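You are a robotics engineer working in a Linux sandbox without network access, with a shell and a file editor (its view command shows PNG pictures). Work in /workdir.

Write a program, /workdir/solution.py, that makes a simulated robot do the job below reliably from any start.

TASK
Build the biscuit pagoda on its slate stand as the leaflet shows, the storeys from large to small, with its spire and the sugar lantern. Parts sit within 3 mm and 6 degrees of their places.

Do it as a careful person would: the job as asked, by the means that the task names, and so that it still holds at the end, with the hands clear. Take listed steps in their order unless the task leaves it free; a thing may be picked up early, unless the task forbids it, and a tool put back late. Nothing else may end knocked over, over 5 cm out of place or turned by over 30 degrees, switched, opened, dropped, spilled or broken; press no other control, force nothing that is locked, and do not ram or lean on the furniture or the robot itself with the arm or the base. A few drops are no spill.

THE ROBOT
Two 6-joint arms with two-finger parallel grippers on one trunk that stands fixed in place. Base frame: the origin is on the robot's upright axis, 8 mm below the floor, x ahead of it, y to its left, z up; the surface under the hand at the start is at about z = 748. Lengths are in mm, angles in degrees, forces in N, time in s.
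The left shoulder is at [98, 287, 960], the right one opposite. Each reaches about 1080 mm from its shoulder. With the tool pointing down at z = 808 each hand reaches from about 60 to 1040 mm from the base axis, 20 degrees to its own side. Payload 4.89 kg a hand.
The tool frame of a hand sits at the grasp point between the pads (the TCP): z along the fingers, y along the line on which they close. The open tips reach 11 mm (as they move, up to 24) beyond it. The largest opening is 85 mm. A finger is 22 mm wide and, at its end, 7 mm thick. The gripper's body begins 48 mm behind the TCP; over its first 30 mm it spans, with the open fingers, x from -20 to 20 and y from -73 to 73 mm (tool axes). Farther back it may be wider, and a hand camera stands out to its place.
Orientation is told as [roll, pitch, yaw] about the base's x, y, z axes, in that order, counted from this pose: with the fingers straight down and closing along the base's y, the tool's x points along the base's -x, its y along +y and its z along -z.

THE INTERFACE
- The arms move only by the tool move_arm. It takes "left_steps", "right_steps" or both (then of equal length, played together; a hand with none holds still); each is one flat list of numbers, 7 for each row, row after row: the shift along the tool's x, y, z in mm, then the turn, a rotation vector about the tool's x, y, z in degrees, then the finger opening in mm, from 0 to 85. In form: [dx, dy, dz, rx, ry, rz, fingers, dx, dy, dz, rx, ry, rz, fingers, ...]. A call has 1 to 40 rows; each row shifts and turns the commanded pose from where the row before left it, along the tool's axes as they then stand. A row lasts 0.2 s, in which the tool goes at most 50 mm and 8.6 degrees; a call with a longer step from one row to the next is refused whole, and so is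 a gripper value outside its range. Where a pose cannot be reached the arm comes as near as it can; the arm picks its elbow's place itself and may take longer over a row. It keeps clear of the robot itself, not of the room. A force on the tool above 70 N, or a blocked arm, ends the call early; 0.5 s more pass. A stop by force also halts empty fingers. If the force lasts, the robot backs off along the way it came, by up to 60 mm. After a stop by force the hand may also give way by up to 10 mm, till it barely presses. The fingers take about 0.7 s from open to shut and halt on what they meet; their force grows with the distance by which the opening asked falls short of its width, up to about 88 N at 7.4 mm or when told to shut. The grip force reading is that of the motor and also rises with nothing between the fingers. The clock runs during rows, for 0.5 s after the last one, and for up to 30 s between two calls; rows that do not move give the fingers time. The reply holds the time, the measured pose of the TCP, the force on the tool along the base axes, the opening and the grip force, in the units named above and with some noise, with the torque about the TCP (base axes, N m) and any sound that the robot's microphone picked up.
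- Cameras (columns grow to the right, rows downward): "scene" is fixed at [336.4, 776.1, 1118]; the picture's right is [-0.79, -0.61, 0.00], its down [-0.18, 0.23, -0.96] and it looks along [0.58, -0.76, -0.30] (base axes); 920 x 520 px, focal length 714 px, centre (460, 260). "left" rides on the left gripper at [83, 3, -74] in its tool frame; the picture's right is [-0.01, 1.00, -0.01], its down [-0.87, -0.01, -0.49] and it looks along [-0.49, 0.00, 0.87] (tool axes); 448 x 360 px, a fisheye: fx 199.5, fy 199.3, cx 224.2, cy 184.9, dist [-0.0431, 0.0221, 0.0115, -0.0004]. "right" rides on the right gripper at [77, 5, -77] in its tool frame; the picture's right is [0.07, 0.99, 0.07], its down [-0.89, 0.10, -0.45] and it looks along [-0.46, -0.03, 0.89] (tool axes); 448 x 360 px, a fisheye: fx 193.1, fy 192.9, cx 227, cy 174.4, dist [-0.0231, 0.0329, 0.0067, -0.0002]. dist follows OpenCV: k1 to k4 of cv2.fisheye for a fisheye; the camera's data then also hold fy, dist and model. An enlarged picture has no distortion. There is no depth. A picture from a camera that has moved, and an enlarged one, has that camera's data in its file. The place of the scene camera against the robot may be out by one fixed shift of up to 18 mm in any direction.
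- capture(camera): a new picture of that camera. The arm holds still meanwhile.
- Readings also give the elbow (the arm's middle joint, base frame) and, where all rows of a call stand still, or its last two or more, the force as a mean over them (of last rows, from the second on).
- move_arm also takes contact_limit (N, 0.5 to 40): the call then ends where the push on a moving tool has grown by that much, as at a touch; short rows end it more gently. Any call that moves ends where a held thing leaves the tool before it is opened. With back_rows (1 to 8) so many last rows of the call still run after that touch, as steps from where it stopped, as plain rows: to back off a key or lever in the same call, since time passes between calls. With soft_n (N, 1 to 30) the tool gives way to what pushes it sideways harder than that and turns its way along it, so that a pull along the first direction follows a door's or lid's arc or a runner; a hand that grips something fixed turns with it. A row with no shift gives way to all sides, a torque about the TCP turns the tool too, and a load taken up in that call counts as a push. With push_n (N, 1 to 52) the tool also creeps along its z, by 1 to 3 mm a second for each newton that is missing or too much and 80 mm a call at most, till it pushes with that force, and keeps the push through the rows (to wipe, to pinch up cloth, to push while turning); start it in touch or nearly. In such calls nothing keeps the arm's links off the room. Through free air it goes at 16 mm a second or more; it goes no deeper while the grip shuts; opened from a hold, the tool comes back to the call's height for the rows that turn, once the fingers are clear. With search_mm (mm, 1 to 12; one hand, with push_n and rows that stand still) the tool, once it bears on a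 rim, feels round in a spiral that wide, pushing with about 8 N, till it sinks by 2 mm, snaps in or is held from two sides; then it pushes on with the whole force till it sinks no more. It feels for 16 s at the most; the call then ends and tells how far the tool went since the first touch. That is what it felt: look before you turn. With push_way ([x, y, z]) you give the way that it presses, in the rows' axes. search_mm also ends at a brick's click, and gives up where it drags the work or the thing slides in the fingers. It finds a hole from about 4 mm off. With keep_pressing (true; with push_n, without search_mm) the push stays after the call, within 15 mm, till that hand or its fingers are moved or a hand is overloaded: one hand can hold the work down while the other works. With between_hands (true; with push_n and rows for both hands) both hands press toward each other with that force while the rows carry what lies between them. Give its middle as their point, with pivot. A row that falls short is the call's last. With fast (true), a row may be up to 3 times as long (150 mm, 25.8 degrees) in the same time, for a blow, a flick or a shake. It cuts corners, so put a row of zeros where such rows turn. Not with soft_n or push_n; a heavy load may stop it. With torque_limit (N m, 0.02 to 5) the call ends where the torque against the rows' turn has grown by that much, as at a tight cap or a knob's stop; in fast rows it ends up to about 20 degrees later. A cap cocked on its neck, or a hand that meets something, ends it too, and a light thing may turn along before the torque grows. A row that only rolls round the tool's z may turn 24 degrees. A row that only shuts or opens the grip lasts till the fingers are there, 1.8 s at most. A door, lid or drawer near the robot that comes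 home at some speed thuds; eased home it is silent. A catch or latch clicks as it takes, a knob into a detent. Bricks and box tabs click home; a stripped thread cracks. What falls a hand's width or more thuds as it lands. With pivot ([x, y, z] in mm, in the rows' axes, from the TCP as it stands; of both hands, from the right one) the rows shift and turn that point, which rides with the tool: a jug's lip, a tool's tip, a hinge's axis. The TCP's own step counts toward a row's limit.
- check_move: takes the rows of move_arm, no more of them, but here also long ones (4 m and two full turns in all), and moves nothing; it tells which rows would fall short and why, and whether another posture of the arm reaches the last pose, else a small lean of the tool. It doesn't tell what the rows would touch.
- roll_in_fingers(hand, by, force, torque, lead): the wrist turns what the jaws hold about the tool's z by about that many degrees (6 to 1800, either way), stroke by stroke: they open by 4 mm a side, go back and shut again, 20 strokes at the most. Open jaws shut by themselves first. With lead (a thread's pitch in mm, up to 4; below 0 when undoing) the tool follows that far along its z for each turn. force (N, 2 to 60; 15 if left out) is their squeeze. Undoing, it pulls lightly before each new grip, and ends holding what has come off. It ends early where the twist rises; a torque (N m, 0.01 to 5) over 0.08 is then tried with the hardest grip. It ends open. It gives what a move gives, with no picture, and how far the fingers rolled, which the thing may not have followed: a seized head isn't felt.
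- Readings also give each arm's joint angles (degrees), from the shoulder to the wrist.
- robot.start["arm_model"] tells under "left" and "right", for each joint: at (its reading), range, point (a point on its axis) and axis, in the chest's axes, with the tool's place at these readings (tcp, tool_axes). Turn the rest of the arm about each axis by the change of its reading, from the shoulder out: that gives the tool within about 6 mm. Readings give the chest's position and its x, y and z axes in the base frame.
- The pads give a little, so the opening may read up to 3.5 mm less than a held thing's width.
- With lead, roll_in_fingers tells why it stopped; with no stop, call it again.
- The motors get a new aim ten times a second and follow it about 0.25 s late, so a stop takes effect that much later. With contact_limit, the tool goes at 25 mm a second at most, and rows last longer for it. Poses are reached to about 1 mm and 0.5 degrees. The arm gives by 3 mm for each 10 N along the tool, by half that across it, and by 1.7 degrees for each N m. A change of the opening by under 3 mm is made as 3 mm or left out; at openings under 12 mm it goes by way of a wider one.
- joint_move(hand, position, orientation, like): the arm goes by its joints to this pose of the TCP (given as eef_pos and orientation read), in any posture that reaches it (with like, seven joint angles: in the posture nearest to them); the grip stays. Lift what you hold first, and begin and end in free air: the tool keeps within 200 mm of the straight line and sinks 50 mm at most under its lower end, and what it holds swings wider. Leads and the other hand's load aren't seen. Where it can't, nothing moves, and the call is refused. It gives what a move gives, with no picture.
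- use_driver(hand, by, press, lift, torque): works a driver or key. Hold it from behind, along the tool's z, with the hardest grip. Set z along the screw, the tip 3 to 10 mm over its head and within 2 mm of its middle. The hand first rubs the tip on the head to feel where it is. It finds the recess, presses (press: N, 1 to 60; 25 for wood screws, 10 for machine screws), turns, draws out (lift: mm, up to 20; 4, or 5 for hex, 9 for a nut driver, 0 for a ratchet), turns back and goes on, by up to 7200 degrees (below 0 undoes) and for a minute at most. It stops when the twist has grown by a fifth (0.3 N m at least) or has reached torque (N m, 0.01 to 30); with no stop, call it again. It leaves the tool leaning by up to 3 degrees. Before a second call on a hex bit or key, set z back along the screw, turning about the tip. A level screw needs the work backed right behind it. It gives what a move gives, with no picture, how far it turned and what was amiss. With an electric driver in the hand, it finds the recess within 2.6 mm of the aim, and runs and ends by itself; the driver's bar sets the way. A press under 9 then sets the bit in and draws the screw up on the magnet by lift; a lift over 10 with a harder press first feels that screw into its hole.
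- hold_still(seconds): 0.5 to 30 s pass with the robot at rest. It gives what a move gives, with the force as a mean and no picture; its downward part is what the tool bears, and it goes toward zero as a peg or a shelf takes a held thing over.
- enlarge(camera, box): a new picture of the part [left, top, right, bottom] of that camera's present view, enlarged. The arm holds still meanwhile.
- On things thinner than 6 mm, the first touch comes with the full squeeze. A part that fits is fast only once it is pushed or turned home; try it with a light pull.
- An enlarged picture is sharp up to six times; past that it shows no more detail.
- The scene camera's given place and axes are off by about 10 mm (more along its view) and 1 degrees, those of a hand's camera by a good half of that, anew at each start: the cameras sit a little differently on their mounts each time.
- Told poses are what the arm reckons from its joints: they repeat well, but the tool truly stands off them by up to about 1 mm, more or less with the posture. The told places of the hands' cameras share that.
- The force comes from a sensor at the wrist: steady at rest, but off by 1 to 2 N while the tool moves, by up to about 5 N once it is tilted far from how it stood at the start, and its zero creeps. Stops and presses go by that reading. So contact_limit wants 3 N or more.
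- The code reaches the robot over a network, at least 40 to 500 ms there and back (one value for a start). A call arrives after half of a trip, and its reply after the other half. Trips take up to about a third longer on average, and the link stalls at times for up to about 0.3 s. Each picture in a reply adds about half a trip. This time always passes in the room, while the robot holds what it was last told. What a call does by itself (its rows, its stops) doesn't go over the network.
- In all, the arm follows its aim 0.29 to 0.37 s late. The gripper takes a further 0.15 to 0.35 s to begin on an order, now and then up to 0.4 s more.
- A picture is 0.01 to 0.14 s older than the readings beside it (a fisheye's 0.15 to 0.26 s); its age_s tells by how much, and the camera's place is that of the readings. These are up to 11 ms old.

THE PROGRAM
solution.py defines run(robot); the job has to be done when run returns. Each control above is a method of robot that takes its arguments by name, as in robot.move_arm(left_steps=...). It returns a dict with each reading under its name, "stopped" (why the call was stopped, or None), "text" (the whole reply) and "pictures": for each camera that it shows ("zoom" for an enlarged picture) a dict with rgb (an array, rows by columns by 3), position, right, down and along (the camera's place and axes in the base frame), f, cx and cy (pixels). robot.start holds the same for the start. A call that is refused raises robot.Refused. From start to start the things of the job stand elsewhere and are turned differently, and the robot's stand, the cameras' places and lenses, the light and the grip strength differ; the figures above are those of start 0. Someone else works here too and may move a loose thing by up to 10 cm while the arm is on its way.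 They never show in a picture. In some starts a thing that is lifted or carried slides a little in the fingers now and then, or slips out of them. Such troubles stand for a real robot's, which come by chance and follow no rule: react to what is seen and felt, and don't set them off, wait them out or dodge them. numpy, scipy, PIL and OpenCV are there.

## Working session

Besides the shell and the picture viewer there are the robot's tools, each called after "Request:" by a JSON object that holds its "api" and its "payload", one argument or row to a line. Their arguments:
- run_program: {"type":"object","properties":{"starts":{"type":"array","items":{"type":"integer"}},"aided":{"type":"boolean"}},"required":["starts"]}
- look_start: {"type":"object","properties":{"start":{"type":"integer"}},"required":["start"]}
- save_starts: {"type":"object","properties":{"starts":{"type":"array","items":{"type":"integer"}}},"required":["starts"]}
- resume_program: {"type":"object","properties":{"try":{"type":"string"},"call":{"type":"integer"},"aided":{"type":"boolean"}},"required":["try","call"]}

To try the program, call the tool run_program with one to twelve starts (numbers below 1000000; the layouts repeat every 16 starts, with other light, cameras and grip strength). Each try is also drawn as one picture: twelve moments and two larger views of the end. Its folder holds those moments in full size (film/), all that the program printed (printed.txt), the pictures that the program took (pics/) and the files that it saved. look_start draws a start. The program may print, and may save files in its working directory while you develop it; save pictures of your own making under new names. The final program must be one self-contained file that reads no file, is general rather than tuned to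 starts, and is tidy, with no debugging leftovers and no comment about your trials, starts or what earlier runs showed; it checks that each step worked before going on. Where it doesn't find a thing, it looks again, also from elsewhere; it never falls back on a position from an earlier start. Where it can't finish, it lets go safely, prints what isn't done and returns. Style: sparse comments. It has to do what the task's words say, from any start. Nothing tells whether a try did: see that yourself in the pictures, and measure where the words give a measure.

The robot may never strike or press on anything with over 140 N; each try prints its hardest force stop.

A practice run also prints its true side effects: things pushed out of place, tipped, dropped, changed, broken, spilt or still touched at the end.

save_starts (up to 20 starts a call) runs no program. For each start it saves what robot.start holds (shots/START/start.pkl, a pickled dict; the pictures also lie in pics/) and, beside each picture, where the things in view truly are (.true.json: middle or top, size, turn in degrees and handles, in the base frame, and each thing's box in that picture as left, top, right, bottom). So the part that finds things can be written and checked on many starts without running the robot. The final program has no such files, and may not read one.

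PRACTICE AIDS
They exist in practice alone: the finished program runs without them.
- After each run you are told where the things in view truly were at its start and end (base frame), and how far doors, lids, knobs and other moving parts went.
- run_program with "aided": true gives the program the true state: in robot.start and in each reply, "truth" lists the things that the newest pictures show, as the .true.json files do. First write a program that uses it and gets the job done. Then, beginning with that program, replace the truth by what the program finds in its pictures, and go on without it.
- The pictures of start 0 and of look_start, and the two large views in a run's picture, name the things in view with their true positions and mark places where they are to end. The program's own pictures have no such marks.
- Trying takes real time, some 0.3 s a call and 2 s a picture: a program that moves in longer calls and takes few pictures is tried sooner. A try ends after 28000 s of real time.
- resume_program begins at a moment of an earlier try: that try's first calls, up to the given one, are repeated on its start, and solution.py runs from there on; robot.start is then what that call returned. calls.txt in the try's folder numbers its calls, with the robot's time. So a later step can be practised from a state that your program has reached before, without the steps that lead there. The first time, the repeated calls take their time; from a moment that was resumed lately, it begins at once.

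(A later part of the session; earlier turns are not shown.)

```bash
cd /workdir && for f in wrap run_full mock off mkresume restore orn lib sub show; do echo "#### $f"; cat dev/$f.py; done; cat dev/lg.sh; ls runs | tail -40
```

```text
#### wrap
# ---- dev wrapper
import pickle as _pk, time as _time, traceback as _tb
np.set_printoptions(precision=2,suppress=True,linewidth=200)
class Spy:
    def __init__(s,r,n=0): s.r=r; s.n=n; s.start=r.start; s.Refused=r.Refused; s.clock=0; s.idx=0; s.truth=r.start.get('truth')
    def __getattr__(s,name):
        if name.startswith('__'): raise AttributeError(name)
        f=getattr(s.r,name)
        def g(**kw):
            s.n+=1
            try: rep=f(**kw)
            except s.r.Refused as e:
                log('REFUSED',name,e); raise
            s.clock=rep.get('clock',s.clock)
            if rep.get('truth'): s.truth=rep['truth']
            for p in rep.get('pictures',{}).values(): p['call']=s.n; p['truth']=rep.get('truth'); p['idx']=s.idx; s.idx+=1
            if name=='move_arm':
                h='left' if 'left_steps' in kw else 'right'
                extra=[l for l in rep['text'].split('\n') if not l.startswith(('clock','left_','right_','chest','left joints','right joints'))]
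                log(' mv',h[0],len(kw[h+'_steps'])//7,kw.get('contact_limit',''),rep[h+'_eef_pos'],rep[h+'_orientation'],'F',rep[h+'_ft_force'],'w',round(kw[h+'_steps'][-1],1),rep[h+'_width'],rep[h+'_finger_force'],rep['stopped'] or '',extra or '')
            return rep
        return g
SPY=[None]; REC=[]; VIEWS={}; DEPTH=[0]; LOG=[]
def log(*a): LOG.append('[%d %.0f] '%(SPY[0].n,SPY[0].clock)+' '.join(str(x) for x in a))
def brief(T): return 'None' if T is None else '%s %s'%(T[:3,3].round(2),Rotation.from_matrix(T[:3,:3]).as_euler('xyz',degrees=True).round(2))
def _bs(bs): return [(b.name,b.T.copy(),b.scale) for b in bs]
_vi=View.__init__
def _vinit(s,*a,**k):
    _vi(s,*a,**k); VIEWS[s.lens.get('call')]=(s.lens,s.T,s.balls.astype(np.float32),None)
View.__init__=_vinit
def _wrap_track(f):
    def g(views,body,doubt,others=(),*a,**k):
        before=_bs([body]); DEPTH[0]+=1
        try: q=f(views,body,doubt,others,*a,**k)
        finally: DEPTH[0]-=1
        if not DEPTH[0]:
            REC.append(dict(kind='track',views=[v.lens['call'] for v in views],before=before,after=_bs([body]),others=_bs(others),doubt=doubt))
            log('R%d track'%(len(REC)-1),body.name,REC[-1]['views'],'q %.2f'%q,brief(body.T),'moved %.2f %.2f'%gap(before[0][1],body.T))
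        return q
    return g
def _wrap_refine(f):
    def g(views,loose,others=(),*a,**k):
        before=_bs(loose); f(views,loose,others,*a,**k)
        if not DEPTH[0] and len(views)>1:
            REC.append(dict(kind='refine',views=[v.lens['call'] for v in views],before=before,after=_bs(loose),others=_bs(others),loose=list(loose.values()),shifts=[v.shift for v in views],kw=k))
            log('R%d refine'%(len(REC)-1),REC[-1]['views'],'; '.join('%s %.2f %.2f'%(b.name,*gap(x[1],b.T)) for b,x in zip(loose,before)),'shifts',*[v.shift for v in views])
    return g
track=_wrap_track(track); refine=_wrap_refine(refine)
def _trace(cls,name,quiet=False):
    f=getattr(cls,name)
    def show(x):
        if isinstance(x,Body): return x.name
        if isinstance(x,Arm): return x.side
        if isinstance(x,np.ndarray) and x.shape==(4,4): return brief(x)
        if isinstance(x,View): return 'v%s'%x.lens.get('call')
        if isinstance(x,(list,tuple)): return '('+', '.join(show(y) for y in x[:8])+')'
        if isinstance(x,float): return '%.2f'%x
        return str(x)[:80].replace('\n','')
    def g(s,*a,**k):
        log('>',name,*[show(x) for x in a]); t=_time.process_time(); DEPTH[0]+=quiet
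        try: r=f(s,*a,**k)
        except Setback as e:
            log('!! SETBACK in',name,e); raise
        finally: DEPTH[0]-=quiet
        log('<',name,show(r),'cpu %.1f'%(_time.process_time()-t)); return r
    setattr(cls,name,g)
_sm=solve_mount
def solve_mount(*a):
    r=_sm(*a); log('mount',brief(r[0]),'stand',brief(r[1]),'s %.4f err %.2f'%r[2:]); return r
def dump():
    _pk.dump(dict(rec=REC,views=VIEWS),open('rec.pkl','wb')); open('log.txt','w').write('\n'.join(LOG)+'\n')
#### run_full
for n in ('find_stand','calibrate','search','examine'): _trace(Finder,n)
for n in ('choose','choose_handover','confirm','seize','pick','hand_over','let_go','put_down'): _trace(Handler,n)
for n in ('watch_stand','review','align','lower','pushed_back','insert','place','lay_down','set_aside','fetch'): _trace(Builder,n)
_trace(Cell,'look')
Grip.__repr__=lambda g:'Grip(%s w%.1f c%.2f)'%(brief(g.T),g.width,g.cost)
_rk=ranked
def ranked(views,trials,others):
    DEPTH[0]+=1; r=_rk(views,trials,others); DEPTH[0]-=1
    log('  ranked',[v.lens['call'] for v in views],'; '.join('%s %.2f'%(b.name,q) for q,b in r),brief(r[0][1].T)); return r
_ms=Builder.measure
def _measure(s,arm,part,views,doubt):
    r=_ms(s,arm,part,views,doubt)
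    log('= measure',part.name,r,[v.lens['call'] for v in views],'q',*['%.2f'%agreement(views,b,s.known()) for b in [part]+s.supports(part)[-2:]],'rel',brief(inv(s.nearest_twin(part,s.seat(part),part.T))@part.T),'hold',brief(inv(arm.T)@part.T))
    return r
Builder.measure=_measure
def _state(s):
    return dict(bodies=[(b.name,b.T,b.scale) for b in s.bodies],board=s.board,back=s.back,bumps=[(b.T,np.packbits(b.shape.table<0),b.shape.table.shape) for b in s.bumps],
      arms=[dict(mount=a.mount,bias=a.bias,opening=a.opening,stiffness=a.stiffness,held=a.held and a.held.name,hold=a.hold,grip=a.grip and dict(a.grip.__dict__)) for a in s.arms],placed=[p.name for p in s.placed],vacant=list(s.vacant))
STATES={}
_adv=Builder.advance
def _advance(s):
    STATES[SPY[0].n]=_pk.loads(_pk.dumps(_state(s))); log('STATE'); return _adv(s)
Builder.advance=_advance
_run=run
def run(robot):
    SPY[0]=Spy(robot)
    try: _run(SPY[0])
    finally:
        dump(); _pk.dump(dict(states=STATES,start=robot.start),open('states.pkl','wb'))
        print('calls',SPY[0].n,'clock',SPY[0].clock,'cpu %.0f'%_time.process_time())
#### mock
exec(open('/workdir/dev/lib.py').read())
import json
class Mock:
    class Refused(Exception): pass
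    def __init__(s,start):
        s.start=start; s.state={k:v for k,v in start.items() if k.startswith(('left_','right_'))}; s.calls=0; s.rows=0; s.pics=0
    def T(s,h): return pose(s.state[h+'_eef_pos'],Rotation.from_euler('xyz',s.state[h+'_orientation'],degrees=True).as_matrix()@DOWN)
    def move_arm(s,left_steps=None,right_steps=None,**k):
        s.calls+=1
        for h,st in (('left',left_steps),('right',right_steps)):
            if st is None: continue
            T=s.T(h)
            for r in np.reshape(st,(-1,7)):
                assert norm(r[:3])<=50 and norm(r[3:6])<=8.6,r
                T=T@pose(r[:3],rot(r[3:6])); s.rows+=1
            s.state[h+'_eef_pos']=T[:3,3]; s.state[h+'_orientation']=Rotation.from_matrix(T[:3,:3]@DOWN).as_euler('xyz',degrees=True); s.state[h+'_width']=r[6]+0.7; s.state[h+'_finger_force']=12 if r[6] else 70
        return dict(s.state,stopped=None)
    def hold_still(s,seconds): s.calls+=1; return dict(s.state,stopped=None)
    def capture(s,camera): s.pics+=1; return dict(pictures={camera:s.start['pictures'][camera]})
    def enlarge(s,camera,box): s.pics+=1; return dict(pictures={'zoom':s.start['pictures'][camera]})
track=lambda *a,**k:0.9; agreement=lambda *a,**k:0.9; refine=lambda *a,**k:None
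Cell.view_of=lambda self,arm,p: View(p,arm.T@arm.camera,None)
def setup(n):
    start=pickle.load(open('/workdir/shots/%d/start.pkl'%n,'rb')); seen={}
    for f in glob.glob('/workdir/shots/%d/pics/*.true.json'%n):
        for t in json.load(open(f))['things']: seen[t['name'],t['tilt']>170]=t
    s=seen['slate pagoda stand',False]['size'][0]/210
    m=Mock(start); b=Builder(m)
    for t in true_bodies(seen.values(),s):
        w=t.name.split()
        p=b.stand if 'slate' in w else b.spire if 'spire' in w else b.lantern if 'lantern' in w else next(p for p in b.parts if p.name.startswith(w[0]) and ('roof' in p.name if 'roof' in w else p.name.endswith('down' if 'dn' in w else 'up')))
        p.T,p.scale=t.T,s
        if isinstance(p.shape,Ornament) and p.T[2,2]<0.9:
            flip=(p.T[0,2]>0) if p.T[2,2]<0.3 else p.T[1,2]<0
            if flip: p.T=pose(p.middle,rot(Z*180))@shifted(p.T,-p.middle)
    b.board=b.stand.world((0,0,-24))[2]; pass
    b.back=max([b.back]+[x.middle[0]+60 for x in b.known() if not isinstance(x.shape,Ornament)])
    return m,b
if __name__=='__main__':
  for n in sys.argv[1:]:
    m,b=setup(int(n.split('start')[-1])%16); out=[]; b.calibrate=lambda:[b.gauge_fingers(a) for a in b.arms]
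    if '_' in n:
        by={x.name:x for x in b.bodies}
        for nm,T,s in pickle.load(open('/workdir/runs/%s/state.pkl'%n,'rb'))['bodies']: by[nm].T,by[nm].scale=T,s
        b.board=b.stand.world((0,0,-24))[2]
        for p in b.parts[:8]:
            if isinstance(p.shape,Roof): b.vacant.append(p.T[:3,3])
            p.T=b.seat(p); b.placed.append(p)
    if any(p.T is None for p in b.parts): print(n,'no truth for',[p.name for p in b.parts if p.T is None]); continue
    ch=b.choose
    def choose(part,*a,**k):
        t=time.time(); p=ch(part,*a,**k); nm=''.join(w[0] for w in part.name.split() if w!='slot')
        out.append('%s:%s'%(nm,'NONE' if not p else '%s%d/%d%s'%(p[0].side[0].upper(),angle((p[2]@p[1].T)[:3,2],-Z),angle((p[3]@p[1].T)[:3,2],-Z),'*%d'%round(angle(p[2][:3,2],part.T[:3,2])) if angle(p[2][:3,2],part.T[:3,2])>1 else ''))+('(%ds)'%(time.time()-t) if time.time()-t>5 else ''))
        return p
    b.choose=choose
    ho=b.hand_over
    b.hand_over=lambda *a:(out.append('HANDOVER'),ho(*a))
    t=time.time(); b.build(); b.withdraw()
    print(n,len(b.placed),' '.join(out),'calls',m.calls,'rows',m.rows,'pics',m.pics,'%.0fs'%(time.time()-t),flush=True)
#### off
exec(open('/workdir/dev/mock.py').read().split("if __name__")[0].replace("track=lambda","_t=lambda").replace("; agreement=lambda *a,**k:0.9; refine=lambda *a,**k:None",""))
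exec(open('/workdir/dev/restore.py').read())
def load(run,call):
    D=pickle.load(open('/workdir/runs/%s/states.pkl'%run,'rb')); c=max(k for k in D['states'] if k<=call)
    m=Mock(D['start']); b=Builder(m); restore(b,D['states'][c]); return m,b
#### mkresume
# mkresume.py RUN CALL -> solution.py that goes on from the state at that call (prints the call to resume at)
import sys,pickle,glob,base64,zlib
D=pickle.load(open('/workdir/runs/%s/states.pkl'%sys.argv[1],'rb')); c=max(k for k in D['states'] if k<=int(sys.argv[2]))
import numpy as np
st={k:v for k,v in D['start'].items() if k in('arm_model','chest position','chest axes') or k.startswith(('left_','right_'))}
st['pictures']={h:{k:(np.zeros(np.shape(v),np.uint8) if k=='rgb' else v) for k,v in D['start']['pictures'][h].items() if k!='truth'} for h in('left','right')}
blob=base64.b64encode(zlib.compress(pickle.dumps((c,D['states'][c],st)))).decode()
src=''.join(open(f).read() for f in sorted(glob.glob('/workdir/src/*.py'))+['/workdir/dev/wrap.py','/workdir/dev/run_full.py','/workdir/dev/restore.py'])
src+='''
import base64,zlib
_C,_S,_ST=_pk.loads(zlib.decompress(base64.b64decode(%r)))
def _cal(s):
    s.robot.start=s.robot.r.start; restore(s,_S)
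    %s
Builder.calibrate=_cal
def run(robot):
    SPY[0]=Spy(robot,_C); SPY[0].start=_ST
    try: _run(SPY[0])
    finally:
        dump(); _pk.dump(dict(states=STATES,start=_ST),open('states.pkl','wb'))
        print('calls',SPY[0].n,'clock',SPY[0].clock,'cpu %%.0f'%%_time.process_time())
'''%(blob,sys.argv[3] if len(sys.argv)>3 else '')
open('/workdir/solution.py','w').write(src); print('resume at',c)
#### restore
def restore(b,S):
    by={x.name:x for x in b.bodies}
    for n,T,s in S['bodies']: by[n].T,by[n].scale=T,s
    b.board,b.back=S['board'],S['back']; b.placed=[by[n] for n in S['placed']]
    for k,v in S.get('more',dict(vacant=S.get('vacant'))).items(): setattr(b,k,v)
    b.bumps=[Body('holders',Bumps(np.unpackbits(m)[:sh[0]*sh[1]].reshape(sh)>0,2.0,4.0),T) for T,m,sh in S['bumps']]
    for a,d in zip(b.arms,S['arms']):
        a.mount,a.bias,a.opening,a.hold,a.stiffness=d['mount'],d['bias'],d['opening'],d['hold'],d.get('stiffness') or 5.0
        a.held=by.get(d['held'])
        if d['grip']: a.grip=Grip.__new__(Grip); a.grip.__dict__.update(d['grip'])
        a.read(b.robot.start)
#### orn
exec(open('/workdir/dev/off.py').read())
def from_survey(run):
    r=Run(run); S=pickle.load(open(r.d+'/state.pkl','rb')); n=int(run.split('start')[1])
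    import os
    f='/workdir/shots/%d/start.pkl'
    m=Mock(pickle.load(open(f%n if os.path.exists(f%n) else f%(n%16),'rb'))); b=Builder(m); by={x.name:x for x in b.bodies}
    for nm,T,s in S['bodies']: by[nm].T,by[nm].scale=T,s
    b.board=b.stand.world((0,0,-24))[2]
    b.back=max([b.back]+[x.middle[0]+60 for x in b.known() if not isinstance(x.shape,Ornament)])
    return r,b
if __name__=='__main__':
  ims=[]
  for run in sys.argv[1:]:
    r,b=from_survey(run)
    for p in (b.lantern,b.spire):
        print(run,p.name,None if p.T is None else (p.T[:3,3].round(0)-(0,0,round(b.board)),p.T[:3,2].round(2)))
    print('  stand',brief(b.stand.T),'hole',b.seat(b.lantern)[:3,3].round())
    vs=[r.view(c) for c in sorted(r.views)]; c=(b.lantern if b.lantern.T is not None else b.spire).middle
    v=min((v for v in vs if v.lens.get('model')=='fisheye'),key=lambda v:norm(v.eye-c)+3*angle(c-v.eye,v.T[:3,2]))
    u=np.clip(v.project(c).astype(int),70,(378,290)); ims.append(cv2.resize(v.rgb[u[1]-70:u[1]+70,u[0]-70:u[0]+70,::-1],(336,336),interpolation=cv2.INTER_CUBIC))
  cv2.imwrite('/tmp/a.png',np.hstack(ims))
#### lib
import sys,pickle,glob,time
sys.path.insert(0,'/workdir/dev')
from mont import mont
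for f in sorted(glob.glob('/workdir/src/*.py')): exec(compile(open(f).read(),f,'exec'))
np.set_printoptions(precision=2,suppress=True,linewidth=170)
def draw(view,bodies,others=(),up=1,balls=False,label=''):
    im=cv2.resize(view.rgb[:,:,::-1],None,fx=up,fy=up,interpolation=cv2.INTER_CUBIC)
    for b in bodies:
        t=Trace(view,b,list(bodies)+list(others))
        if not len(t): continue
        for u,h in zip((t.uv+.5)*up-.5,t.match(1.0).hits()):
            cv2.circle(im,(int(u[0]*16),int(u[1]*16)),14,(255,60,0) if h else (255,0,255),-1,cv2.LINE_AA,4)
    if balls:
        for b in view.balls:
            if norm(b[:3]-view.eye)>b[3]+20 and (b[:3]-view.eye)@view.T[:3,2]>20:
                u=view.project(b[:3])*up
                if np.abs(u).max()<3000: cv2.circle(im,(int(u[0]),int(u[1])),int(b[3]*view.pixels_per_mm(b[:3])*up),(0,255,0),1)
    if label: cv2.putText(im,label,(4,16),0,0.55,(0,0,255),2)
    return im
def brief(T): return '%s %s'%(T[:3,3].round(2),Rotation.from_matrix(T[:3,:3]).as_euler('xyz',degrees=True).round(2))
class Run:
    def __init__(s,d):
        s.d=d if d.startswith('/') else '/workdir/runs/'+d
        D=pickle.load(open(s.d+'/rec.pkl','rb')); s.rec=D['rec']; s.views=D['views']
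        s.files=sorted((f for f in glob.glob(s.d+'/pics/*.png') if not f.split('/')[-1].startswith('000_')),key=lambda f:int(f.split('/')[-1].split('_')[0]))
    def view(s,n):
        lens,T,balls,white=s.views[n]
        f=s.files[lens['idx']] if 'idx' in lens else s.files[sorted(s.views).index(n)]
        return View(dict(lens,rgb=cv2.imread(f)[:,:,::-1].copy()),T,balls.astype(float))
SH={}
def shape_of(name,tilt=0):
    k=(name,tilt>90 if 'wall' in name else 0)
    if k not in SH:
        i=['large','middle','small'].index(name.split()[0]) if name.split()[0] in('large','middle','small') else 0
        SH[k]=Wall((44,38,32)[i],5-i,-1 if tilt>90 else 1) if 'wall' in name else Roof((66,58,50)[i],i==2) if 'roof' in name else spire_shape() if 'spire' in name else lantern_shape() if 'lantern' in name else Stand() if 'slate' in name else None
    return SH[k]
def true_bodies(truth,s):
    out=[]
    for t in truth:
        sh=shape_of(t['name'],t['tilt'])
        if sh is None: continue
        R=rot(Z*t['yaw'])
        if 'wall' not in t['name']: R=R@rot(X*t['tilt'])
        out.append(Body(t['name']+(' dn' if t['tilt']>170 else ''),sh,pose(np.array(t['centre'])-R@sh.middle*s,R),s))
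    return out
def all_truth(r):
    seen={}
    for n in sorted(r.views):
        for t in r.views[n][0]['truth'] or []: seen[t['name'],t['tilt']>170]=t
    return list(seen.values())
def mkbody(name,T,s):
    return Body(name,shape_of(name.replace(',',''),180 if 'down' in name else 0),T,s)
def state(r):
    S=pickle.load(open(r.d+'/state.pkl','rb')); S['B']=[mkbody(*b) for b in S['bodies']]; return S
#### sub
def sub(f,*pairs):
    f=f if f.startswith('/') else '/workdir/src/'+f
    s=open(f).read()
    for a,b in pairs:
        assert s.count(a)==1,(f,s.count(a),a); s=s.replace(a,b)
    open(f,'w').write(s)
def cut(f,a,b,new):
    f=f if f.startswith('/') else '/workdir/src/'+f
    s=open(f).read(); i=s.index(a); j=s.index(b,i+1) if b else len(s)
    open(f,'w').write(s[:i]+new+s[j:])
#### show
exec(open('/workdir/dev/lib.py').read())
r=Run(sys.argv[1]); rows=[]
raw='raw' in sys.argv
for n in map(int,[a for a in sys.argv[2:] if a!='raw']):
    R=r.rec[n]; B=[mkbody(*b) for b in R['after']]; O=[mkbody(*b) for b in R['others'] if b[0] not in [x.name for x in B]]
    V=[r.view(c) for c in R['views']]
    for v,s in zip(V,R.get('shifts',[])): v.shift=s
    if raw: rows+=[cv2.resize(v.rgb[:,:,::-1],(448,448)) for v in V]
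    rows+=[cv2.resize(draw(v,B,O,label='R%d v%d'%(n,v.lens['call'])),(448,448)) for v in V]
    print(n,[(b.name,['%.2f/%d'%(t.match(1.0).hits().mean(),len(t)) for t in traces(V,b,B+O)],'%.2f'%agreement(V,b,B+O)) for b in B])
while len(rows)%3: rows.append(np.zeros((448,448,3),np.uint8))
cv2.imwrite('/tmp/a.png',np.vstack([np.hstack(rows[i:i+3]) for i in range(0,len(rows),3)]))
#!/bin/bash
# lg.sh run from_call to_call [width] [grep -v pattern]
sed -e 's/\["[a-z]* joints allow[^"]*"\(, \)\?\]\?//' /workdir/runs/$1/log.txt | awk -v a=$2 -v b=$3 '{n=substr($1,2)+0; if(n>=a&&n<=b)print}' | grep -v -E "${5:-^$}" | cut -c1-${4:-200}
005_start0
006_start13
006_start8
007_start1
007_start11
007_start14
007_start2
007_start3
007_start7
008_start18
008_start24
008_start29
008_start30
009_start0
009_start10
010_start10
011_start10
012_start0
012_start10
012_start3
013_start0
014_start0
015_start0
015_start10
015_start3
016_start3
017_start3
018_start3
019_start10
019_start12
019_start3
019_start4
019_start5
019_start9
020_start3
021_start3
021_start4
021_start5
021_start9
022_start3
```

```bash
cd /workdir && cat src/*.py dev/wrap.py dev/run_full.py > solution.py && python -c "import solution"
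```

```text
(no output)
```

Request:
{"api": "run_program", "payload": {
  "starts": [12,3,0,10,13,7],
  "aided": true
}}

```text
start 12: the program ran to its end; ended at 2101 s after 1121 calls; force stops 0; side effects: none; picture: runs/023_start12/film.png
truly, at the start (base frame, mm): slate pagoda stand middle [764.0, 144.0, 773.0], turned -179.0 degrees; large wall biscuit middle [740.0, 333.0, 794.0], turned 84.0 degrees; large chocolate roof middle [925.0, -63.0, 774.0], turned 79.0 degrees; large wall biscuit middle [930.0, 434.0, 794.0], turned 84.0 degrees; middle wall biscuit middle [842.0, 444.0, 794.0], turned 84.0 degrees; small wall biscuit middle [753.0, 453.0, 794.0], turned 84.0 degrees; middle chocolate roof middle [906.0, -215.0, 774.0], turned 105.0 degrees; small wall biscuit middle [829.0, 323.0, 794.0], turned 84.0 degrees; small chocolate roof middle [767.0, -56.0, 774.0], turned 174.0 degrees; middle wall biscuit middle [917.0, 313.0, 794.0], turned 84.0 degrees; gilded chocolate spire middle [694.0, -151.0, 798.0], turned -13.0 degrees; sugar lantern middle [750.0, -282.0, 793.0], turned -69.0 degrees; ornament holder middle [769.0, -206.0, 769.0], turned -90.0 degrees; biscuit holder middle [835.0, 383.0, 768.0], turned -96.0 degrees
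truly, at the end (base frame, mm): slate pagoda stand middle [764.0, 144.0, 773.0], turned -179.0 degrees; large wall biscuit middle [788.0, 145.0, 804.0], turned 91.0 degrees; large chocolate roof middle [787.0, 145.0, 835.0], turned 91.0 degrees; large wall biscuit middle [788.0, 144.0, 804.0], turned 1.0 degrees; middle wall biscuit middle [787.0, 145.0, 867.0], turned 91.0 degrees; small wall biscuit middle [787.0, 145.0, 931.0], turned 1.0 degrees; middle chocolate roof middle [787.0, 145.0, 899.0], turned 91.0 degrees; small wall biscuit middle [787.0, 145.0, 931.0], turned 91.0 degrees; small chocolate roof middle [787.0, 145.0, 962.0], turned -179.0 degrees; middle wall biscuit middle [787.0, 145.0, 867.0], turned 1.0 degrees; gilded chocolate spire middle [787.0, 145.0, 1000.0], turned 35.0 degrees; sugar lantern middle [693.0, 175.0, 797.0], turned -35.0 degrees; ornament holder middle [769.0, -206.0, 769.0], turned -90.0 degrees; biscuit holder middle [835.0, 383.0, 768.0], turned -96.0 degrees
Setback: the stand is not to be seen.
Setback: stopped in row 13 (left hand): the held thing left the tool; the commanded pose is now the measured one.
Setback: the spire is not in the fingers.
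The pagoda is built, with its spire and lantern.
calls 1121 clock 2100.5 cpu 154

start 3: the program ran to its end; ended at 7308 s after 2666 calls; force stops 0; side effects: pagoda walla broken; picture: runs/023_start3/film.png
truly, at the start (base frame, mm): slate pagoda stand middle [812.0, 184.0, 760.0], turned -80.0 degrees; large wall biscuit middle [870.0, 567.0, 782.0], turned -61.0 degrees; large chocolate roof middle [925.0, -3.0, 761.0], turned -96.0 degrees; large wall biscuit middle [773.0, 370.0, 782.0], turned -61.0 degrees; middle wall biscuit middle [852.0, 414.0, 782.0], turned -61.0 degrees; small wall biscuit middle [931.0, 459.0, 782.0], turned -61.0 degrees; middle chocolate roof middle [924.0, -145.0, 761.0], turned 179.0 degrees; small wall biscuit middle [791.0, 523.0, 782.0], turned -61.0 degrees; small chocolate roof middle [774.0, 3.0, 761.0], turned 102.0 degrees; middle wall biscuit middle [712.0, 478.0, 782.0], turned -61.0 degrees; gilded chocolate spire middle [824.0, -201.0, 786.0], turned -76.0 degrees; sugar lantern middle [748.0, -198.0, 784.0], turned -40.0 degrees; ornament holder middle [772.0, -143.0, 757.0], turned 38.0 degrees; biscuit holder middle [822.0, 469.0, 755.0], turned 119.0 degrees; white prep board middle [835.0, 193.0, 743.0], turned -88.0 degrees
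truly, at the end (base frame, mm): slate pagoda stand middle [812.0, 184.0, 760.0], turned -80.0 degrees; large wall biscuit middle [808.0, 207.0, 791.0], turned 9.0 degrees; large chocolate roof middle [808.0, 208.0, 824.0], turned -80.0 degrees; large wall biscuit middle [808.0, 208.0, 791.0], turned -80.0 degrees; middle wall biscuit middle [852.0, 414.0, 782.0], turned -61.0 degrees; small wall biscuit middle [931.0, 459.0, 782.0], turned -61.0 degrees; middle chocolate roof middle [924.0, -145.0, 761.0], turned 179.0 degrees; small wall biscuit middle [791.0, 523.0, 782.0], turned -61.0 degrees; small chocolate roof middle [774.0, 3.0, 761.0], turned 102.0 degrees; middle wall biscuit middle [712.0, 480.0, 782.0], turned -61.0 degrees; gilded chocolate spire middle [824.0, -201.0, 786.0], turned -76.0 degrees; sugar lantern middle [748.0, -198.0, 784.0], turned -40.0 degrees; ornament holder middle [772.0, -143.0, 757.0], turned 38.0 degrees; biscuit holder middle [822.0, 469.0, 755.0], turned 119.0 degrees
Setback: the fingers did not get hold of the middle wall, slot up.
Setback: the middle wall, slot up is no longer where it was.
Setback: the fingers did not get hold of the middle wall, slot up.
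Setback: the middle wall, slot up is no longer where it was.
Setback: the middle wall, slot up is not to be found.
Setback: the middle wall, slot up is no longer where it was.
Setback: the middle wall, slot up is not to be found.
Setback: the middle wall, slot up is not to be found.
Not in place: middle wall, slot up; middle wall, slot down; middle roof; small wall, slot up; small wall, slot down; small roof; sugar lantern; spire.
calls 2666 clock 7307.8 cpu 2668

start 0: the program ran to its end; ended at 1427 s after 776 calls; force stops 0; side effects: none; picture: runs/023_start0/film.png
truly, at the start (base frame, mm): slate pagoda stand middle [799.0, 161.0, 771.0], turned -105.0 degrees; large wall biscuit middle [745.0, 346.0, 793.0], turned 76.0 degrees; large chocolate roof middle [908.0, -77.0, 772.0], turned 176.0 degrees; large wall biscuit middle [950.0, 421.0, 793.0], turned 76.0 degrees; middle wall biscuit middle [863.0, 443.0, 793.0], turned 76.0 degrees; small wall biscuit middle [775.0, 465.0, 793.0], turned 76.0 degrees; middle chocolate roof middle [888.0, -216.0, 772.0], turned 169.0 degrees; small wall biscuit middle [833.0, 324.0, 793.0], turned 76.0 degrees; small chocolate roof middle [732.0, -56.0, 772.0], turned 36.0 degrees; middle wall biscuit middle [920.0, 302.0, 793.0], turned 76.0 degrees; gilded chocolate spire middle [652.0, -166.0, 785.0], turned 119.0 degrees; sugar lantern middle [821.0, -284.0, 791.0], turned -80.0 degrees; ornament holder middle [756.0, -200.0, 767.0], turned -90.0 degrees; biscuit holder middle [848.0, 383.0, 766.0], turned -104.0 degrees
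truly, at the end (base frame, mm): slate pagoda stand middle [799.0, 161.0, 771.0], turned -105.0 degrees; large wall biscuit middle [805.0, 184.0, 802.0], turned -15.0 degrees; large chocolate roof middle [805.0, 183.0, 834.0], turned 165.0 degrees; large wall biscuit middle [805.0, 184.0, 802.0], turned 75.0 degrees; middle wall biscuit middle [805.0, 183.0, 866.0], turned 165.0 degrees; small wall biscuit middle [805.0, 183.0, 931.0], turned 75.0 degrees; middle chocolate roof middle [805.0, 183.0, 899.0], turned -105.0 degrees; small wall biscuit middle [805.0, 183.0, 931.0], turned 165.0 degrees; small chocolate roof middle [732.0, -56.0, 772.0], turned 36.0 degrees; middle wall biscuit middle [805.0, 183.0, 866.0], turned 75.0 degrees; gilded chocolate spire middle [652.0, -166.0, 785.0], turned 119.0 degrees; sugar lantern middle [821.0, -284.0, 791.0], turned -80.0 degrees; ornament holder middle [756.0, -200.0, 767.0], turned -90.0 degrees; biscuit holder middle [848.0, 383.0, 766.0], turned -104.0 degrees
Setback: no viewpoint for the left arm.
Setback: no viewpoint for the left arm.
Setback: no viewpoint for the left arm.
Setback: no viewpoint for the left arm.
Setback: no viewpoint for the left arm.
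Setback: no viewpoint for the left arm.
Setback: no viewpoint for the left arm.
Setback: no viewpoint for the left arm.
Not in place: small roof; sugar lantern; spire.
calls 776 clock 1427.1 cpu 120

start 10: the program ran to its end; ended at 3860 s after 1854 calls; force stops 0; side effects: none; picture: runs/023_start10/film.png
truly, at the start (base frame, mm): slate pagoda stand middle [834.0, 17.0, 766.0], turned -102.0 degrees; large wall biscuit middle [973.0, 335.0, 788.0], turned -88.0 degrees; large chocolate roof middle [950.0, -196.0, 767.0], turned 84.0 degrees; large wall biscuit middle [792.0, 201.0, 788.0], turned -88.0 degrees; middle wall biscuit middle [885.0, 205.0, 788.0], turned -88.0 degrees; small wall biscuit middle [978.0, 208.0, 788.0], turned -88.0 degrees; middle chocolate roof middle [958.0, -351.0, 767.0], turned -9.0 degrees; small wall biscuit middle [880.0, 332.0, 788.0], turned -88.0 degrees; small chocolate roof middle [796.0, -176.0, 767.0], turned 157.0 degrees; middle wall biscuit middle [787.0, 328.0, 788.0], turned -88.0 degrees; gilded chocolate spire middle [743.0, -420.0, 793.0], turned -118.0 degrees; sugar lantern middle [723.0, -310.0, 787.0], turned -128.0 degrees; ornament holder middle [803.0, -332.0, 762.0], turned -90.0 degrees; white prep board middle [879.0, 5.0, 748.0], turned -90.0 degrees
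truly, at the end (base frame, mm): slate pagoda stand middle [834.0, 17.0, 766.0], turned -102.0 degrees; large wall biscuit middle [839.0, 41.0, 798.0], turned -11.0 degrees; large chocolate roof middle [839.0, 41.0, 831.0], turned 79.0 degrees; large wall biscuit middle [839.0, 41.0, 798.0], turned -102.0 degrees; middle wall biscuit middle [839.0, 41.0, 864.0], turned 169.0 degrees; small wall biscuit middle [838.0, 41.0, 931.0], turned -102.0 degrees; middle chocolate roof middle [839.0, 41.0, 897.0], turned -12.0 degrees; small wall biscuit middle [838.0, 42.0, 931.0], turned 168.0 degrees; small chocolate roof middle [838.0, 41.0, 964.0], turned 169.0 degrees; middle wall biscuit middle [839.0, 41.0, 864.0], turned -101.0 degrees; gilded chocolate spire middle [838.0, 42.0, 1003.0], turned -56.0 degrees; sugar lantern middle [786.0, -48.0, 791.0], turned -86.0 degrees; ornament holder middle [803.0, -332.0, 762.0], turned -90.0 degrees
Setback: the fingers did not get hold of the middle wall, slot up.
Setback: the spire is not to be found.
Setback: the spire is not to be found.
solution.py:2041: UserWarning: Gimbal lock detected. Setting third angle to zero since it is not possible to uniquely determine all angles.
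  return str(x)[:80].replace('\n','')
The pagoda is built, with its spire and lantern.
calls 1854 clock 3859.5 cpu 706

start 13: the program ran to its end; ended at 1684 s after 935 calls; force stops 0; side effects: none; picture: runs/023_start13/film.png
truly, at the start (base frame, mm): slate pagoda stand middle [874.0, 74.0, 770.0], turned 171.0 degrees; large wall biscuit middle [916.0, 443.0, 791.0], turned -74.0 degrees; large chocolate roof middle [949.0, -104.0, 771.0], turned -172.0 degrees; large wall biscuit middle [780.0, 280.0, 791.0], turned -74.0 degrees; middle wall biscuit middle [864.0, 303.0, 791.0], turned -74.0 degrees; small wall biscuit middle [949.0, 327.0, 791.0], turned 106.0 degrees; middle chocolate roof middle [963.0, -251.0, 771.0], turned 160.0 degrees; small wall biscuit middle [832.0, 419.0, 791.0], turned -74.0 degrees; small chocolate roof middle [798.0, -87.0, 771.0], turned 71.0 degrees; middle wall biscuit middle [747.0, 395.0, 791.0], turned -74.0 degrees; gilded chocolate spire middle [748.0, -250.0, 795.0], turned -16.0 degrees; sugar lantern middle [1050.0, -249.0, 790.0], turned 10.0 degrees; biscuit holder middle [848.0, 361.0, 765.0], turned 106.0 degrees; ornament holder middle [806.0, -245.0, 767.0], turned -86.0 degrees; white prep board middle [863.0, 93.0, 753.0], turned -86.0 degrees
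truly, at the end (base frame, mm): slate pagoda stand middle [874.0, 74.0, 770.0], turned 171.0 degrees; large wall biscuit middle [897.0, 70.0, 800.0], turned -99.0 degrees; large chocolate roof middle [897.0, 70.0, 832.0], turned 170.0 degrees; large wall biscuit middle [897.0, 70.0, 800.0], turned -9.0 degrees; middle wall biscuit middle [897.0, 70.0, 863.0], turned -100.0 degrees; small wall biscuit middle [897.0, 70.0, 926.0], turned 170.0 degrees; middle chocolate roof middle [897.0, 70.0, 895.0], turned 170.0 degrees; small wall biscuit middle [897.0, 70.0, 926.0], turned -100.0 degrees; small chocolate roof middle [897.0, 70.0, 957.0], turned 80.0 degrees; middle wall biscuit middle [897.0, 70.0, 863.0], turned -10.0 degrees; gilded chocolate spire middle [898.0, 70.0, 995.0], turned 12.0 degrees; sugar lantern middle [811.0, 117.0, 793.0], turned 29.0 degrees; ornament holder middle [806.0, -245.0, 767.0], turned -86.0 degrees; biscuit holder middle [848.0, 361.0, 765.0], turned 106.0 degrees
The pagoda is built, with its spire and lantern.
calls 935 clock 1683.6 cpu 132

start 7: the program ran to its end; ended at 1714 s after 878 calls; force stops 0; side effects: pagoda lantern is still touched; picture: runs/023_start7/film.png
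truly, at the start (base frame, mm): slate pagoda stand middle [765.0, 137.0, 772.0], turned 105.0 degrees; large wall biscuit middle [901.0, 459.0, 794.0], turned -91.0 degrees; large chocolate roof middle [919.0, -57.0, 773.0], turned -87.0 degrees; large wall biscuit middle [718.0, 339.0, 794.0], turned -91.0 degrees; middle wall biscuit middle [808.0, 337.0, 794.0], turned -91.0 degrees; small wall biscuit middle [898.0, 335.0, 794.0], turned -91.0 degrees; middle chocolate roof middle [935.0, -207.0, 773.0], turned -86.0 degrees; small wall biscuit middle [811.0, 461.0, 794.0], turned -91.0 degrees; small chocolate roof middle [782.0, -75.0, 773.0], turned 75.0 degrees; middle wall biscuit middle [721.0, 462.0, 794.0], turned -91.0 degrees; gilded chocolate spire middle [775.0, -367.0, 757.0], turned -68.0 degrees; sugar lantern middle [711.0, -253.0, 792.0], turned 81.0 degrees; ornament holder middle [797.0, -207.0, 769.0], turned -86.0 degrees; biscuit holder middle [810.0, 399.0, 767.0], turned 89.0 degrees
truly, at the end (base frame, mm): slate pagoda stand middle [765.0, 137.0, 772.0], turned 105.0 degrees; large wall biscuit middle [771.0, 113.0, 803.0], turned -165.0 degrees; large chocolate roof middle [771.0, 113.0, 836.0], turned -75.0 degrees; large wall biscuit middle [771.0, 113.0, 803.0], turned 105.0 degrees; middle wall biscuit middle [770.0, 113.0, 868.0], turned -166.0 degrees; small wall biscuit middle [770.0, 112.0, 932.0], turned -76.0 degrees; middle chocolate roof middle [770.0, 112.0, 900.0], turned -76.0 degrees; small wall biscuit middle [770.0, 112.0, 932.0], turned -166.0 degrees; small chocolate roof middle [770.0, 112.0, 965.0], turned 104.0 degrees; middle wall biscuit middle [771.0, 113.0, 868.0], turned -76.0 degrees; gilded chocolate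 spire middle [775.0, -367.0, 757.0], turned -68.0 degrees; sugar lantern middle [711.0, -253.0, 813.0], turned 81.0 degrees; ornament holder middle [797.0, -207.0, 769.0], turned -86.0 degrees; white prep board middle [849.0, 142.0, 755.0], turned -86.0 degrees; leaflet middle [1175.0, 187.0, 881.0], turned -77.0 degrees
Setback: no clear way for the right arm.
Setback: no clear way for the right arm.
Setback: no clear way for the right arm.
Setback: no clear way for the right arm.
Setback: no clear way for the right arm.
Setback: no clear way for the right arm.
Setback: no clear way for the right arm.
Setback: no clear way for the right arm.
Not in place: sugar lantern; spire.
calls 878 clock 1714.2 cpu 144
```

```bash
cd /workdir; cat runs/023_start12/printed.txt | head -3; grep -n "SETBACK" runs/023_start{12,3,10}/log.txt | cut -c1-150 | awk '!s[$0]++' | head -50
```

```text
Setback: the stand is not to be seen.
Setback: stopped in row 13 (left hand): the held thing left the tool; the commanded pose is now the measured one.
Setback: the spire is not in the fingers.
runs/023_start12/log.txt:928:[722 1361] !! SETBACK in watch_stand the stand is not to be seen
runs/023_start12/log.txt:929:[722 1361] !! SETBACK in place the stand is not to be seen
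runs/023_start12/log.txt:1308:[997 1854] !! SETBACK in place stopped in row 13 (left hand): the held thing left the tool; the commanded pose is now th
runs/023_start3/log.txt:530:[430 807] !! SETBACK in seize the fingers did not get hold of the middle wall, slot up
runs/023_start3/log.txt:531:[430 807] !! SETBACK in pick the fingers did not get hold of the middle wall, slot up
runs/023_start3/log.txt:532:[430 807] !! SETBACK in fetch the fingers did not get hold of the middle wall, slot up
runs/023_start3/log.txt:551:[439 819] !! SETBACK in confirm the middle wall, slot up is no longer where it was
runs/023_start3/log.txt:552:[439 819] !! SETBACK in seize the middle wall, slot up is no longer where it was
runs/023_start3/log.txt:553:[439 819] !! SETBACK in pick the middle wall, slot up is no longer where it was
runs/023_start3/log.txt:554:[439 819] !! SETBACK in fetch the middle wall, slot up is no longer where it was
runs/023_start3/log.txt:1218:[904 2245] !! SETBACK in seize the fingers did not get hold of the middle wall, slot up
runs/023_start3/log.txt:1219:[904 2245] !! SETBACK in pick the fingers did not get hold of the middle wall, slot up
runs/023_start3/log.txt:1220:[904 2245] !! SETBACK in fetch the fingers did not get hold of the middle wall, slot up
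runs/023_start3/log.txt:1242:[913 2260] !! SETBACK in confirm the middle wall, slot up is no longer where it was
runs/023_start3/log.txt:1243:[913 2260] !! SETBACK in seize the middle wall, slot up is no longer where it was
runs/023_start3/log.txt:1244:[913 2260] !! SETBACK in pick the middle wall, slot up is no longer where it was
runs/023_start3/log.txt:1245:[913 2260] !! SETBACK in fetch the middle wall, slot up is no longer where it was
runs/023_start3/log.txt:2430:[1702 4588] !! SETBACK in confirm the middle wall, slot up is no longer where it was
runs/023_start3/log.txt:2431:[1702 4588] !! SETBACK in seize the middle wall, slot up is no longer where it was
runs/023_start3/log.txt:2432:[1702 4588] !! SETBACK in pick the middle wall, slot up is no longer where it was
runs/023_start3/log.txt:2433:[1702 4588] !! SETBACK in fetch the middle wall, slot up is no longer where it was
runs/023_start10/log.txt:508:[408 797] !! SETBACK in seize the fingers did not get hold of the middle wall, slot up
runs/023_start10/log.txt:509:[408 797] !! SETBACK in pick the fingers did not get hold of the middle wall, slot up
runs/023_start10/log.txt:510:[408 797] !! SETBACK in fetch the fingers did not get hold of the middle wall, slot up
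```

View /workdir/runs/023_start12/film.png

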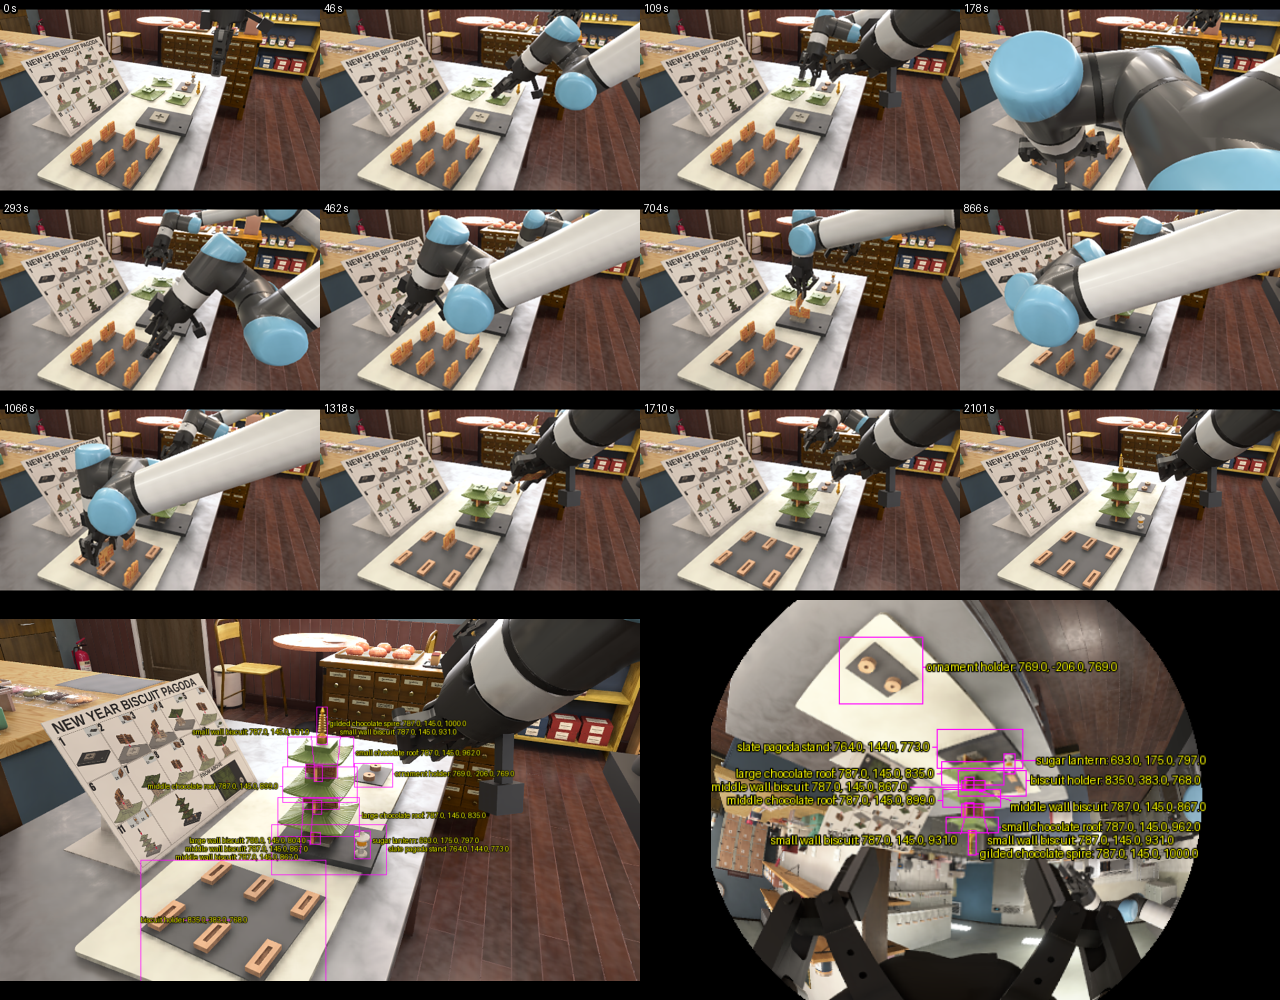

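```bash
cd /workdir && for s in 12 3 0 10 13 7; do d=runs/023_start$s; echo $s $(stat -c %y $d/log.txt | cut -c12-19) first $(ls -tr --time-style=+%T -l $d/pics | sed -n 2p | awk '{print $6}') last $(ls -t --time-style=+%T -l $d/pics | sed -n 2p | awk '{print $6}') pics $(ls $d/pics/*.png | wc -l) dir $(stat -c %w $d | cut -c12-19); done; head -5 runs/023_start12/calls.txt; nproc; uptime; du -sh runs
```

```text
12 05:02:19 first 00:00:00 last 00:00:00 pics 290 dir 04:15:14
3 06:31:44 first 00:00:00 last 00:00:00 pics 835 dir 04:14:11
0 04:44:51 first 00:00:00 last 00:00:00 pics 195 dir 04:14:14
10 05:32:55 first 00:00:00 last 00:00:00 pics 525 dir 04:14:17
13 04:53:25 first 00:00:00 last 00:00:00 pics 236 dir 04:14:10
7 04:52:53 first 00:00:00 last 00:00:00 pics 213 dir 04:15:15
1 2.4 s move_arm
2 3.8 s hold_still
3 6.3 s move_arm
4 8.8 s move_arm
5 10.1 s hold_still
2
 06:34:56 up  8:57,  0 users,  load average: 0.01, 0.18, 0.29
1.7G	runs
```

```bash
cd /workdir && dev/lg.sh 023_start3 418 440 230 "look"
```

```text
[418 784]  mv l 3  [711.9, 478.6, 795.6] [0.2, -0.2, 29.3] F [0.1, -0.3, 1.4] w 70.9 72.0 3.7  
[419 786]  mv l 3  [711.9, 478.6, 795.6] [0.2, -0.2, 29.3] F [0.3, -0.5, 1.0] w 80.6 80.3 0.1  
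[420 788]  mv l 3  [711.9, 478.6, 795.9] [0.2, -0.2, 29.3] F [0.1, -0.3, 1.6] w 70.7 71.6 4.2  
[421 790]  mv l 3  [711.9, 478.6, 795.8] [0.2, -0.2, 29.3] F [0.1, -0.6, 1.1] w 80.2 80.3 0.0  
[422 792]  mv l 3  [711.4, 477.6, 795.7] [0.2, 0.0, 29.3] F [0.3, -0.7, 1.0] w 70.6 71.6 0.0 stopped in row 3 (left hand): the held thing left the tool; the commanded pose is now the measured one ['stopped in row 3 (left hand): th
[423 794]  mv l 3  [711.5, 477.6, 795.7] [0.2, 0.0, 29.3] F [0.4, -0.8, 1.1] w 79.9 80.6 0.0  
[424 795]  mv l 3  [711.5, 477.7, 795.7] [0.2, 0.0, 29.3] F [0.3, -0.7, 1.3] w 69.9 70.9 0.0  
[425 797]  mv l 3  [711.5, 477.6, 795.7] [0.2, 0.0, 29.3] F [0.4, -0.8, 1.0] w 80.6 80.6 0.1  
[426 799]  mv l 3  [711.5, 477.7, 795.7] [0.2, 0.0, 29.3] F [0.4, -0.8, 1.2] w 69.3 69.5 0.2  
[427 801]  mv l 3  [711.4, 477.6, 795.7] [0.2, 0.0, 29.3] F [0.1, -0.7, 1.2] w 80.2 80.6 0.1  
[428 802]  mv l 3  [711.5, 477.7, 795.7] [0.2, 0.0, 29.3] F [0.2, -0.9, 1.0] w 68.6 68.8 0.1  
[429 804]  mv l 3  [711.5, 477.7, 795.7] [0.2, 0.0, 29.3] F [0.2, -0.7, 1.1] w 84.6 85.0 0.1  
[430 807]  mv l 12  [711.8, 478.5, 846.0] [0.2, 0.0, 29.3] F [0.2, -0.2, 0.7] w 84.6 85.0 0.0  
[430 807] !! SETBACK in seize the fingers did not get hold of the middle wall, slot up
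[430 807] !! SETBACK in pick the fingers did not get hold of the middle wall, slot up
[430 807] !! SETBACK in fetch the fingers did not get hold of the middle wall, slot up
[431 809] STATE
[431 809] > fetch middle wall, slot up
[431 809] > choose middle wall, slot up <generator object wall_grips at 0x7fcd291a5900> ([808.23 207.82 855.58] [ -0.32   0.02 -79.91], [808.23 207.82 855.58] [  0.32  -0.02 100.09]) 18.78
[431 809] < choose (left, Grip([ 0.    0.   14.39] [-180.    0.  -90.] w72.6 c0.00), [711.93 478.24 781.43] [  0.17  -0.03 -60.66], [808.23 207.82 855.58] [ -0.32   0.02 -79.91]) cpu 0.0
[431 809] > pick middle wall, slot up left Grip([ 0.    0.   14.39] [-180.    0.  -90.] w72.6 c0.00) [711.93 478.24 781.43] [  0.17  -0.03 -60.66]
[431 809] > seize left middle wall, slot up Grip([ 0.    0.   14.39] [-180.    0.  -90.] w72.6 c0.00) [0. 0. 0.] [  0.   0. 180.]
[432 810]  mv l 3  [711.8, 478.5, 845.9] [0.2, 0.0, 29.3] F [0.0, -0.7, 0.7] w 85.0 85.0 0.1  
[433 813]  mv l 9  [653.4, 468.7, 914.6] [0.1, -30.2, 5.1] F [0.5, 0.8, 0.6] w 85.0 85.0 0.0  
[435 814] > confirm middle wall, slot up (v435)
[435 814] R54 track middle wall, slot up [435] q 0.81 [723.86 479.49 770.9 ] [  0.69  -0.58 120.27] moved 15.96 1.41
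[435 814] < confirm None cpu 0.2
[436 816]  mv l 3  [653.5, 468.7, 914.5] [0.0, -30.1, 5.1] F [0.4, 1.0, 0.5] w 84.6 85.0 0.1  
[437 818]  mv l 9  [724.9, 479.3, 835.9] [0.5, 0.7, 30.2] F [0.0, -0.4, 0.9] w 84.6 85.0 0.1  
[439 819] > confirm middle wall, slot up (v435, v439)
[439 819] R55 track middle wall, slot up [435, 439] q 0.51 [716.71 480.72 774.01] [  0.11  -0.04 119.41] moved 7.89 1.17
[439 819] R56 track middle wall, slot up [435, 439] q 0.52 [714.02 479.8  778.24] [  0.58  -2.71 122.  ] moved 12.27 2.74
[439 819] !! SETBACK in confirm the middle wall, slot up is no longer where it was
[439 819] !! SETBACK in seize the middle wall, slot up is no longer where it was
[439 819] !! SETBACK in pick the middle wall, slot up is no longer where it was
[439 819] !! SETBACK in fetch the middle wall, slot up is no longer where it was
[440 822] STATE
[440 822] > search (middle wall, slot up, middle wall, slot down, middle roof, small wall, slot up, small wall, slot down, small roof, sugar lantern, spire)
```

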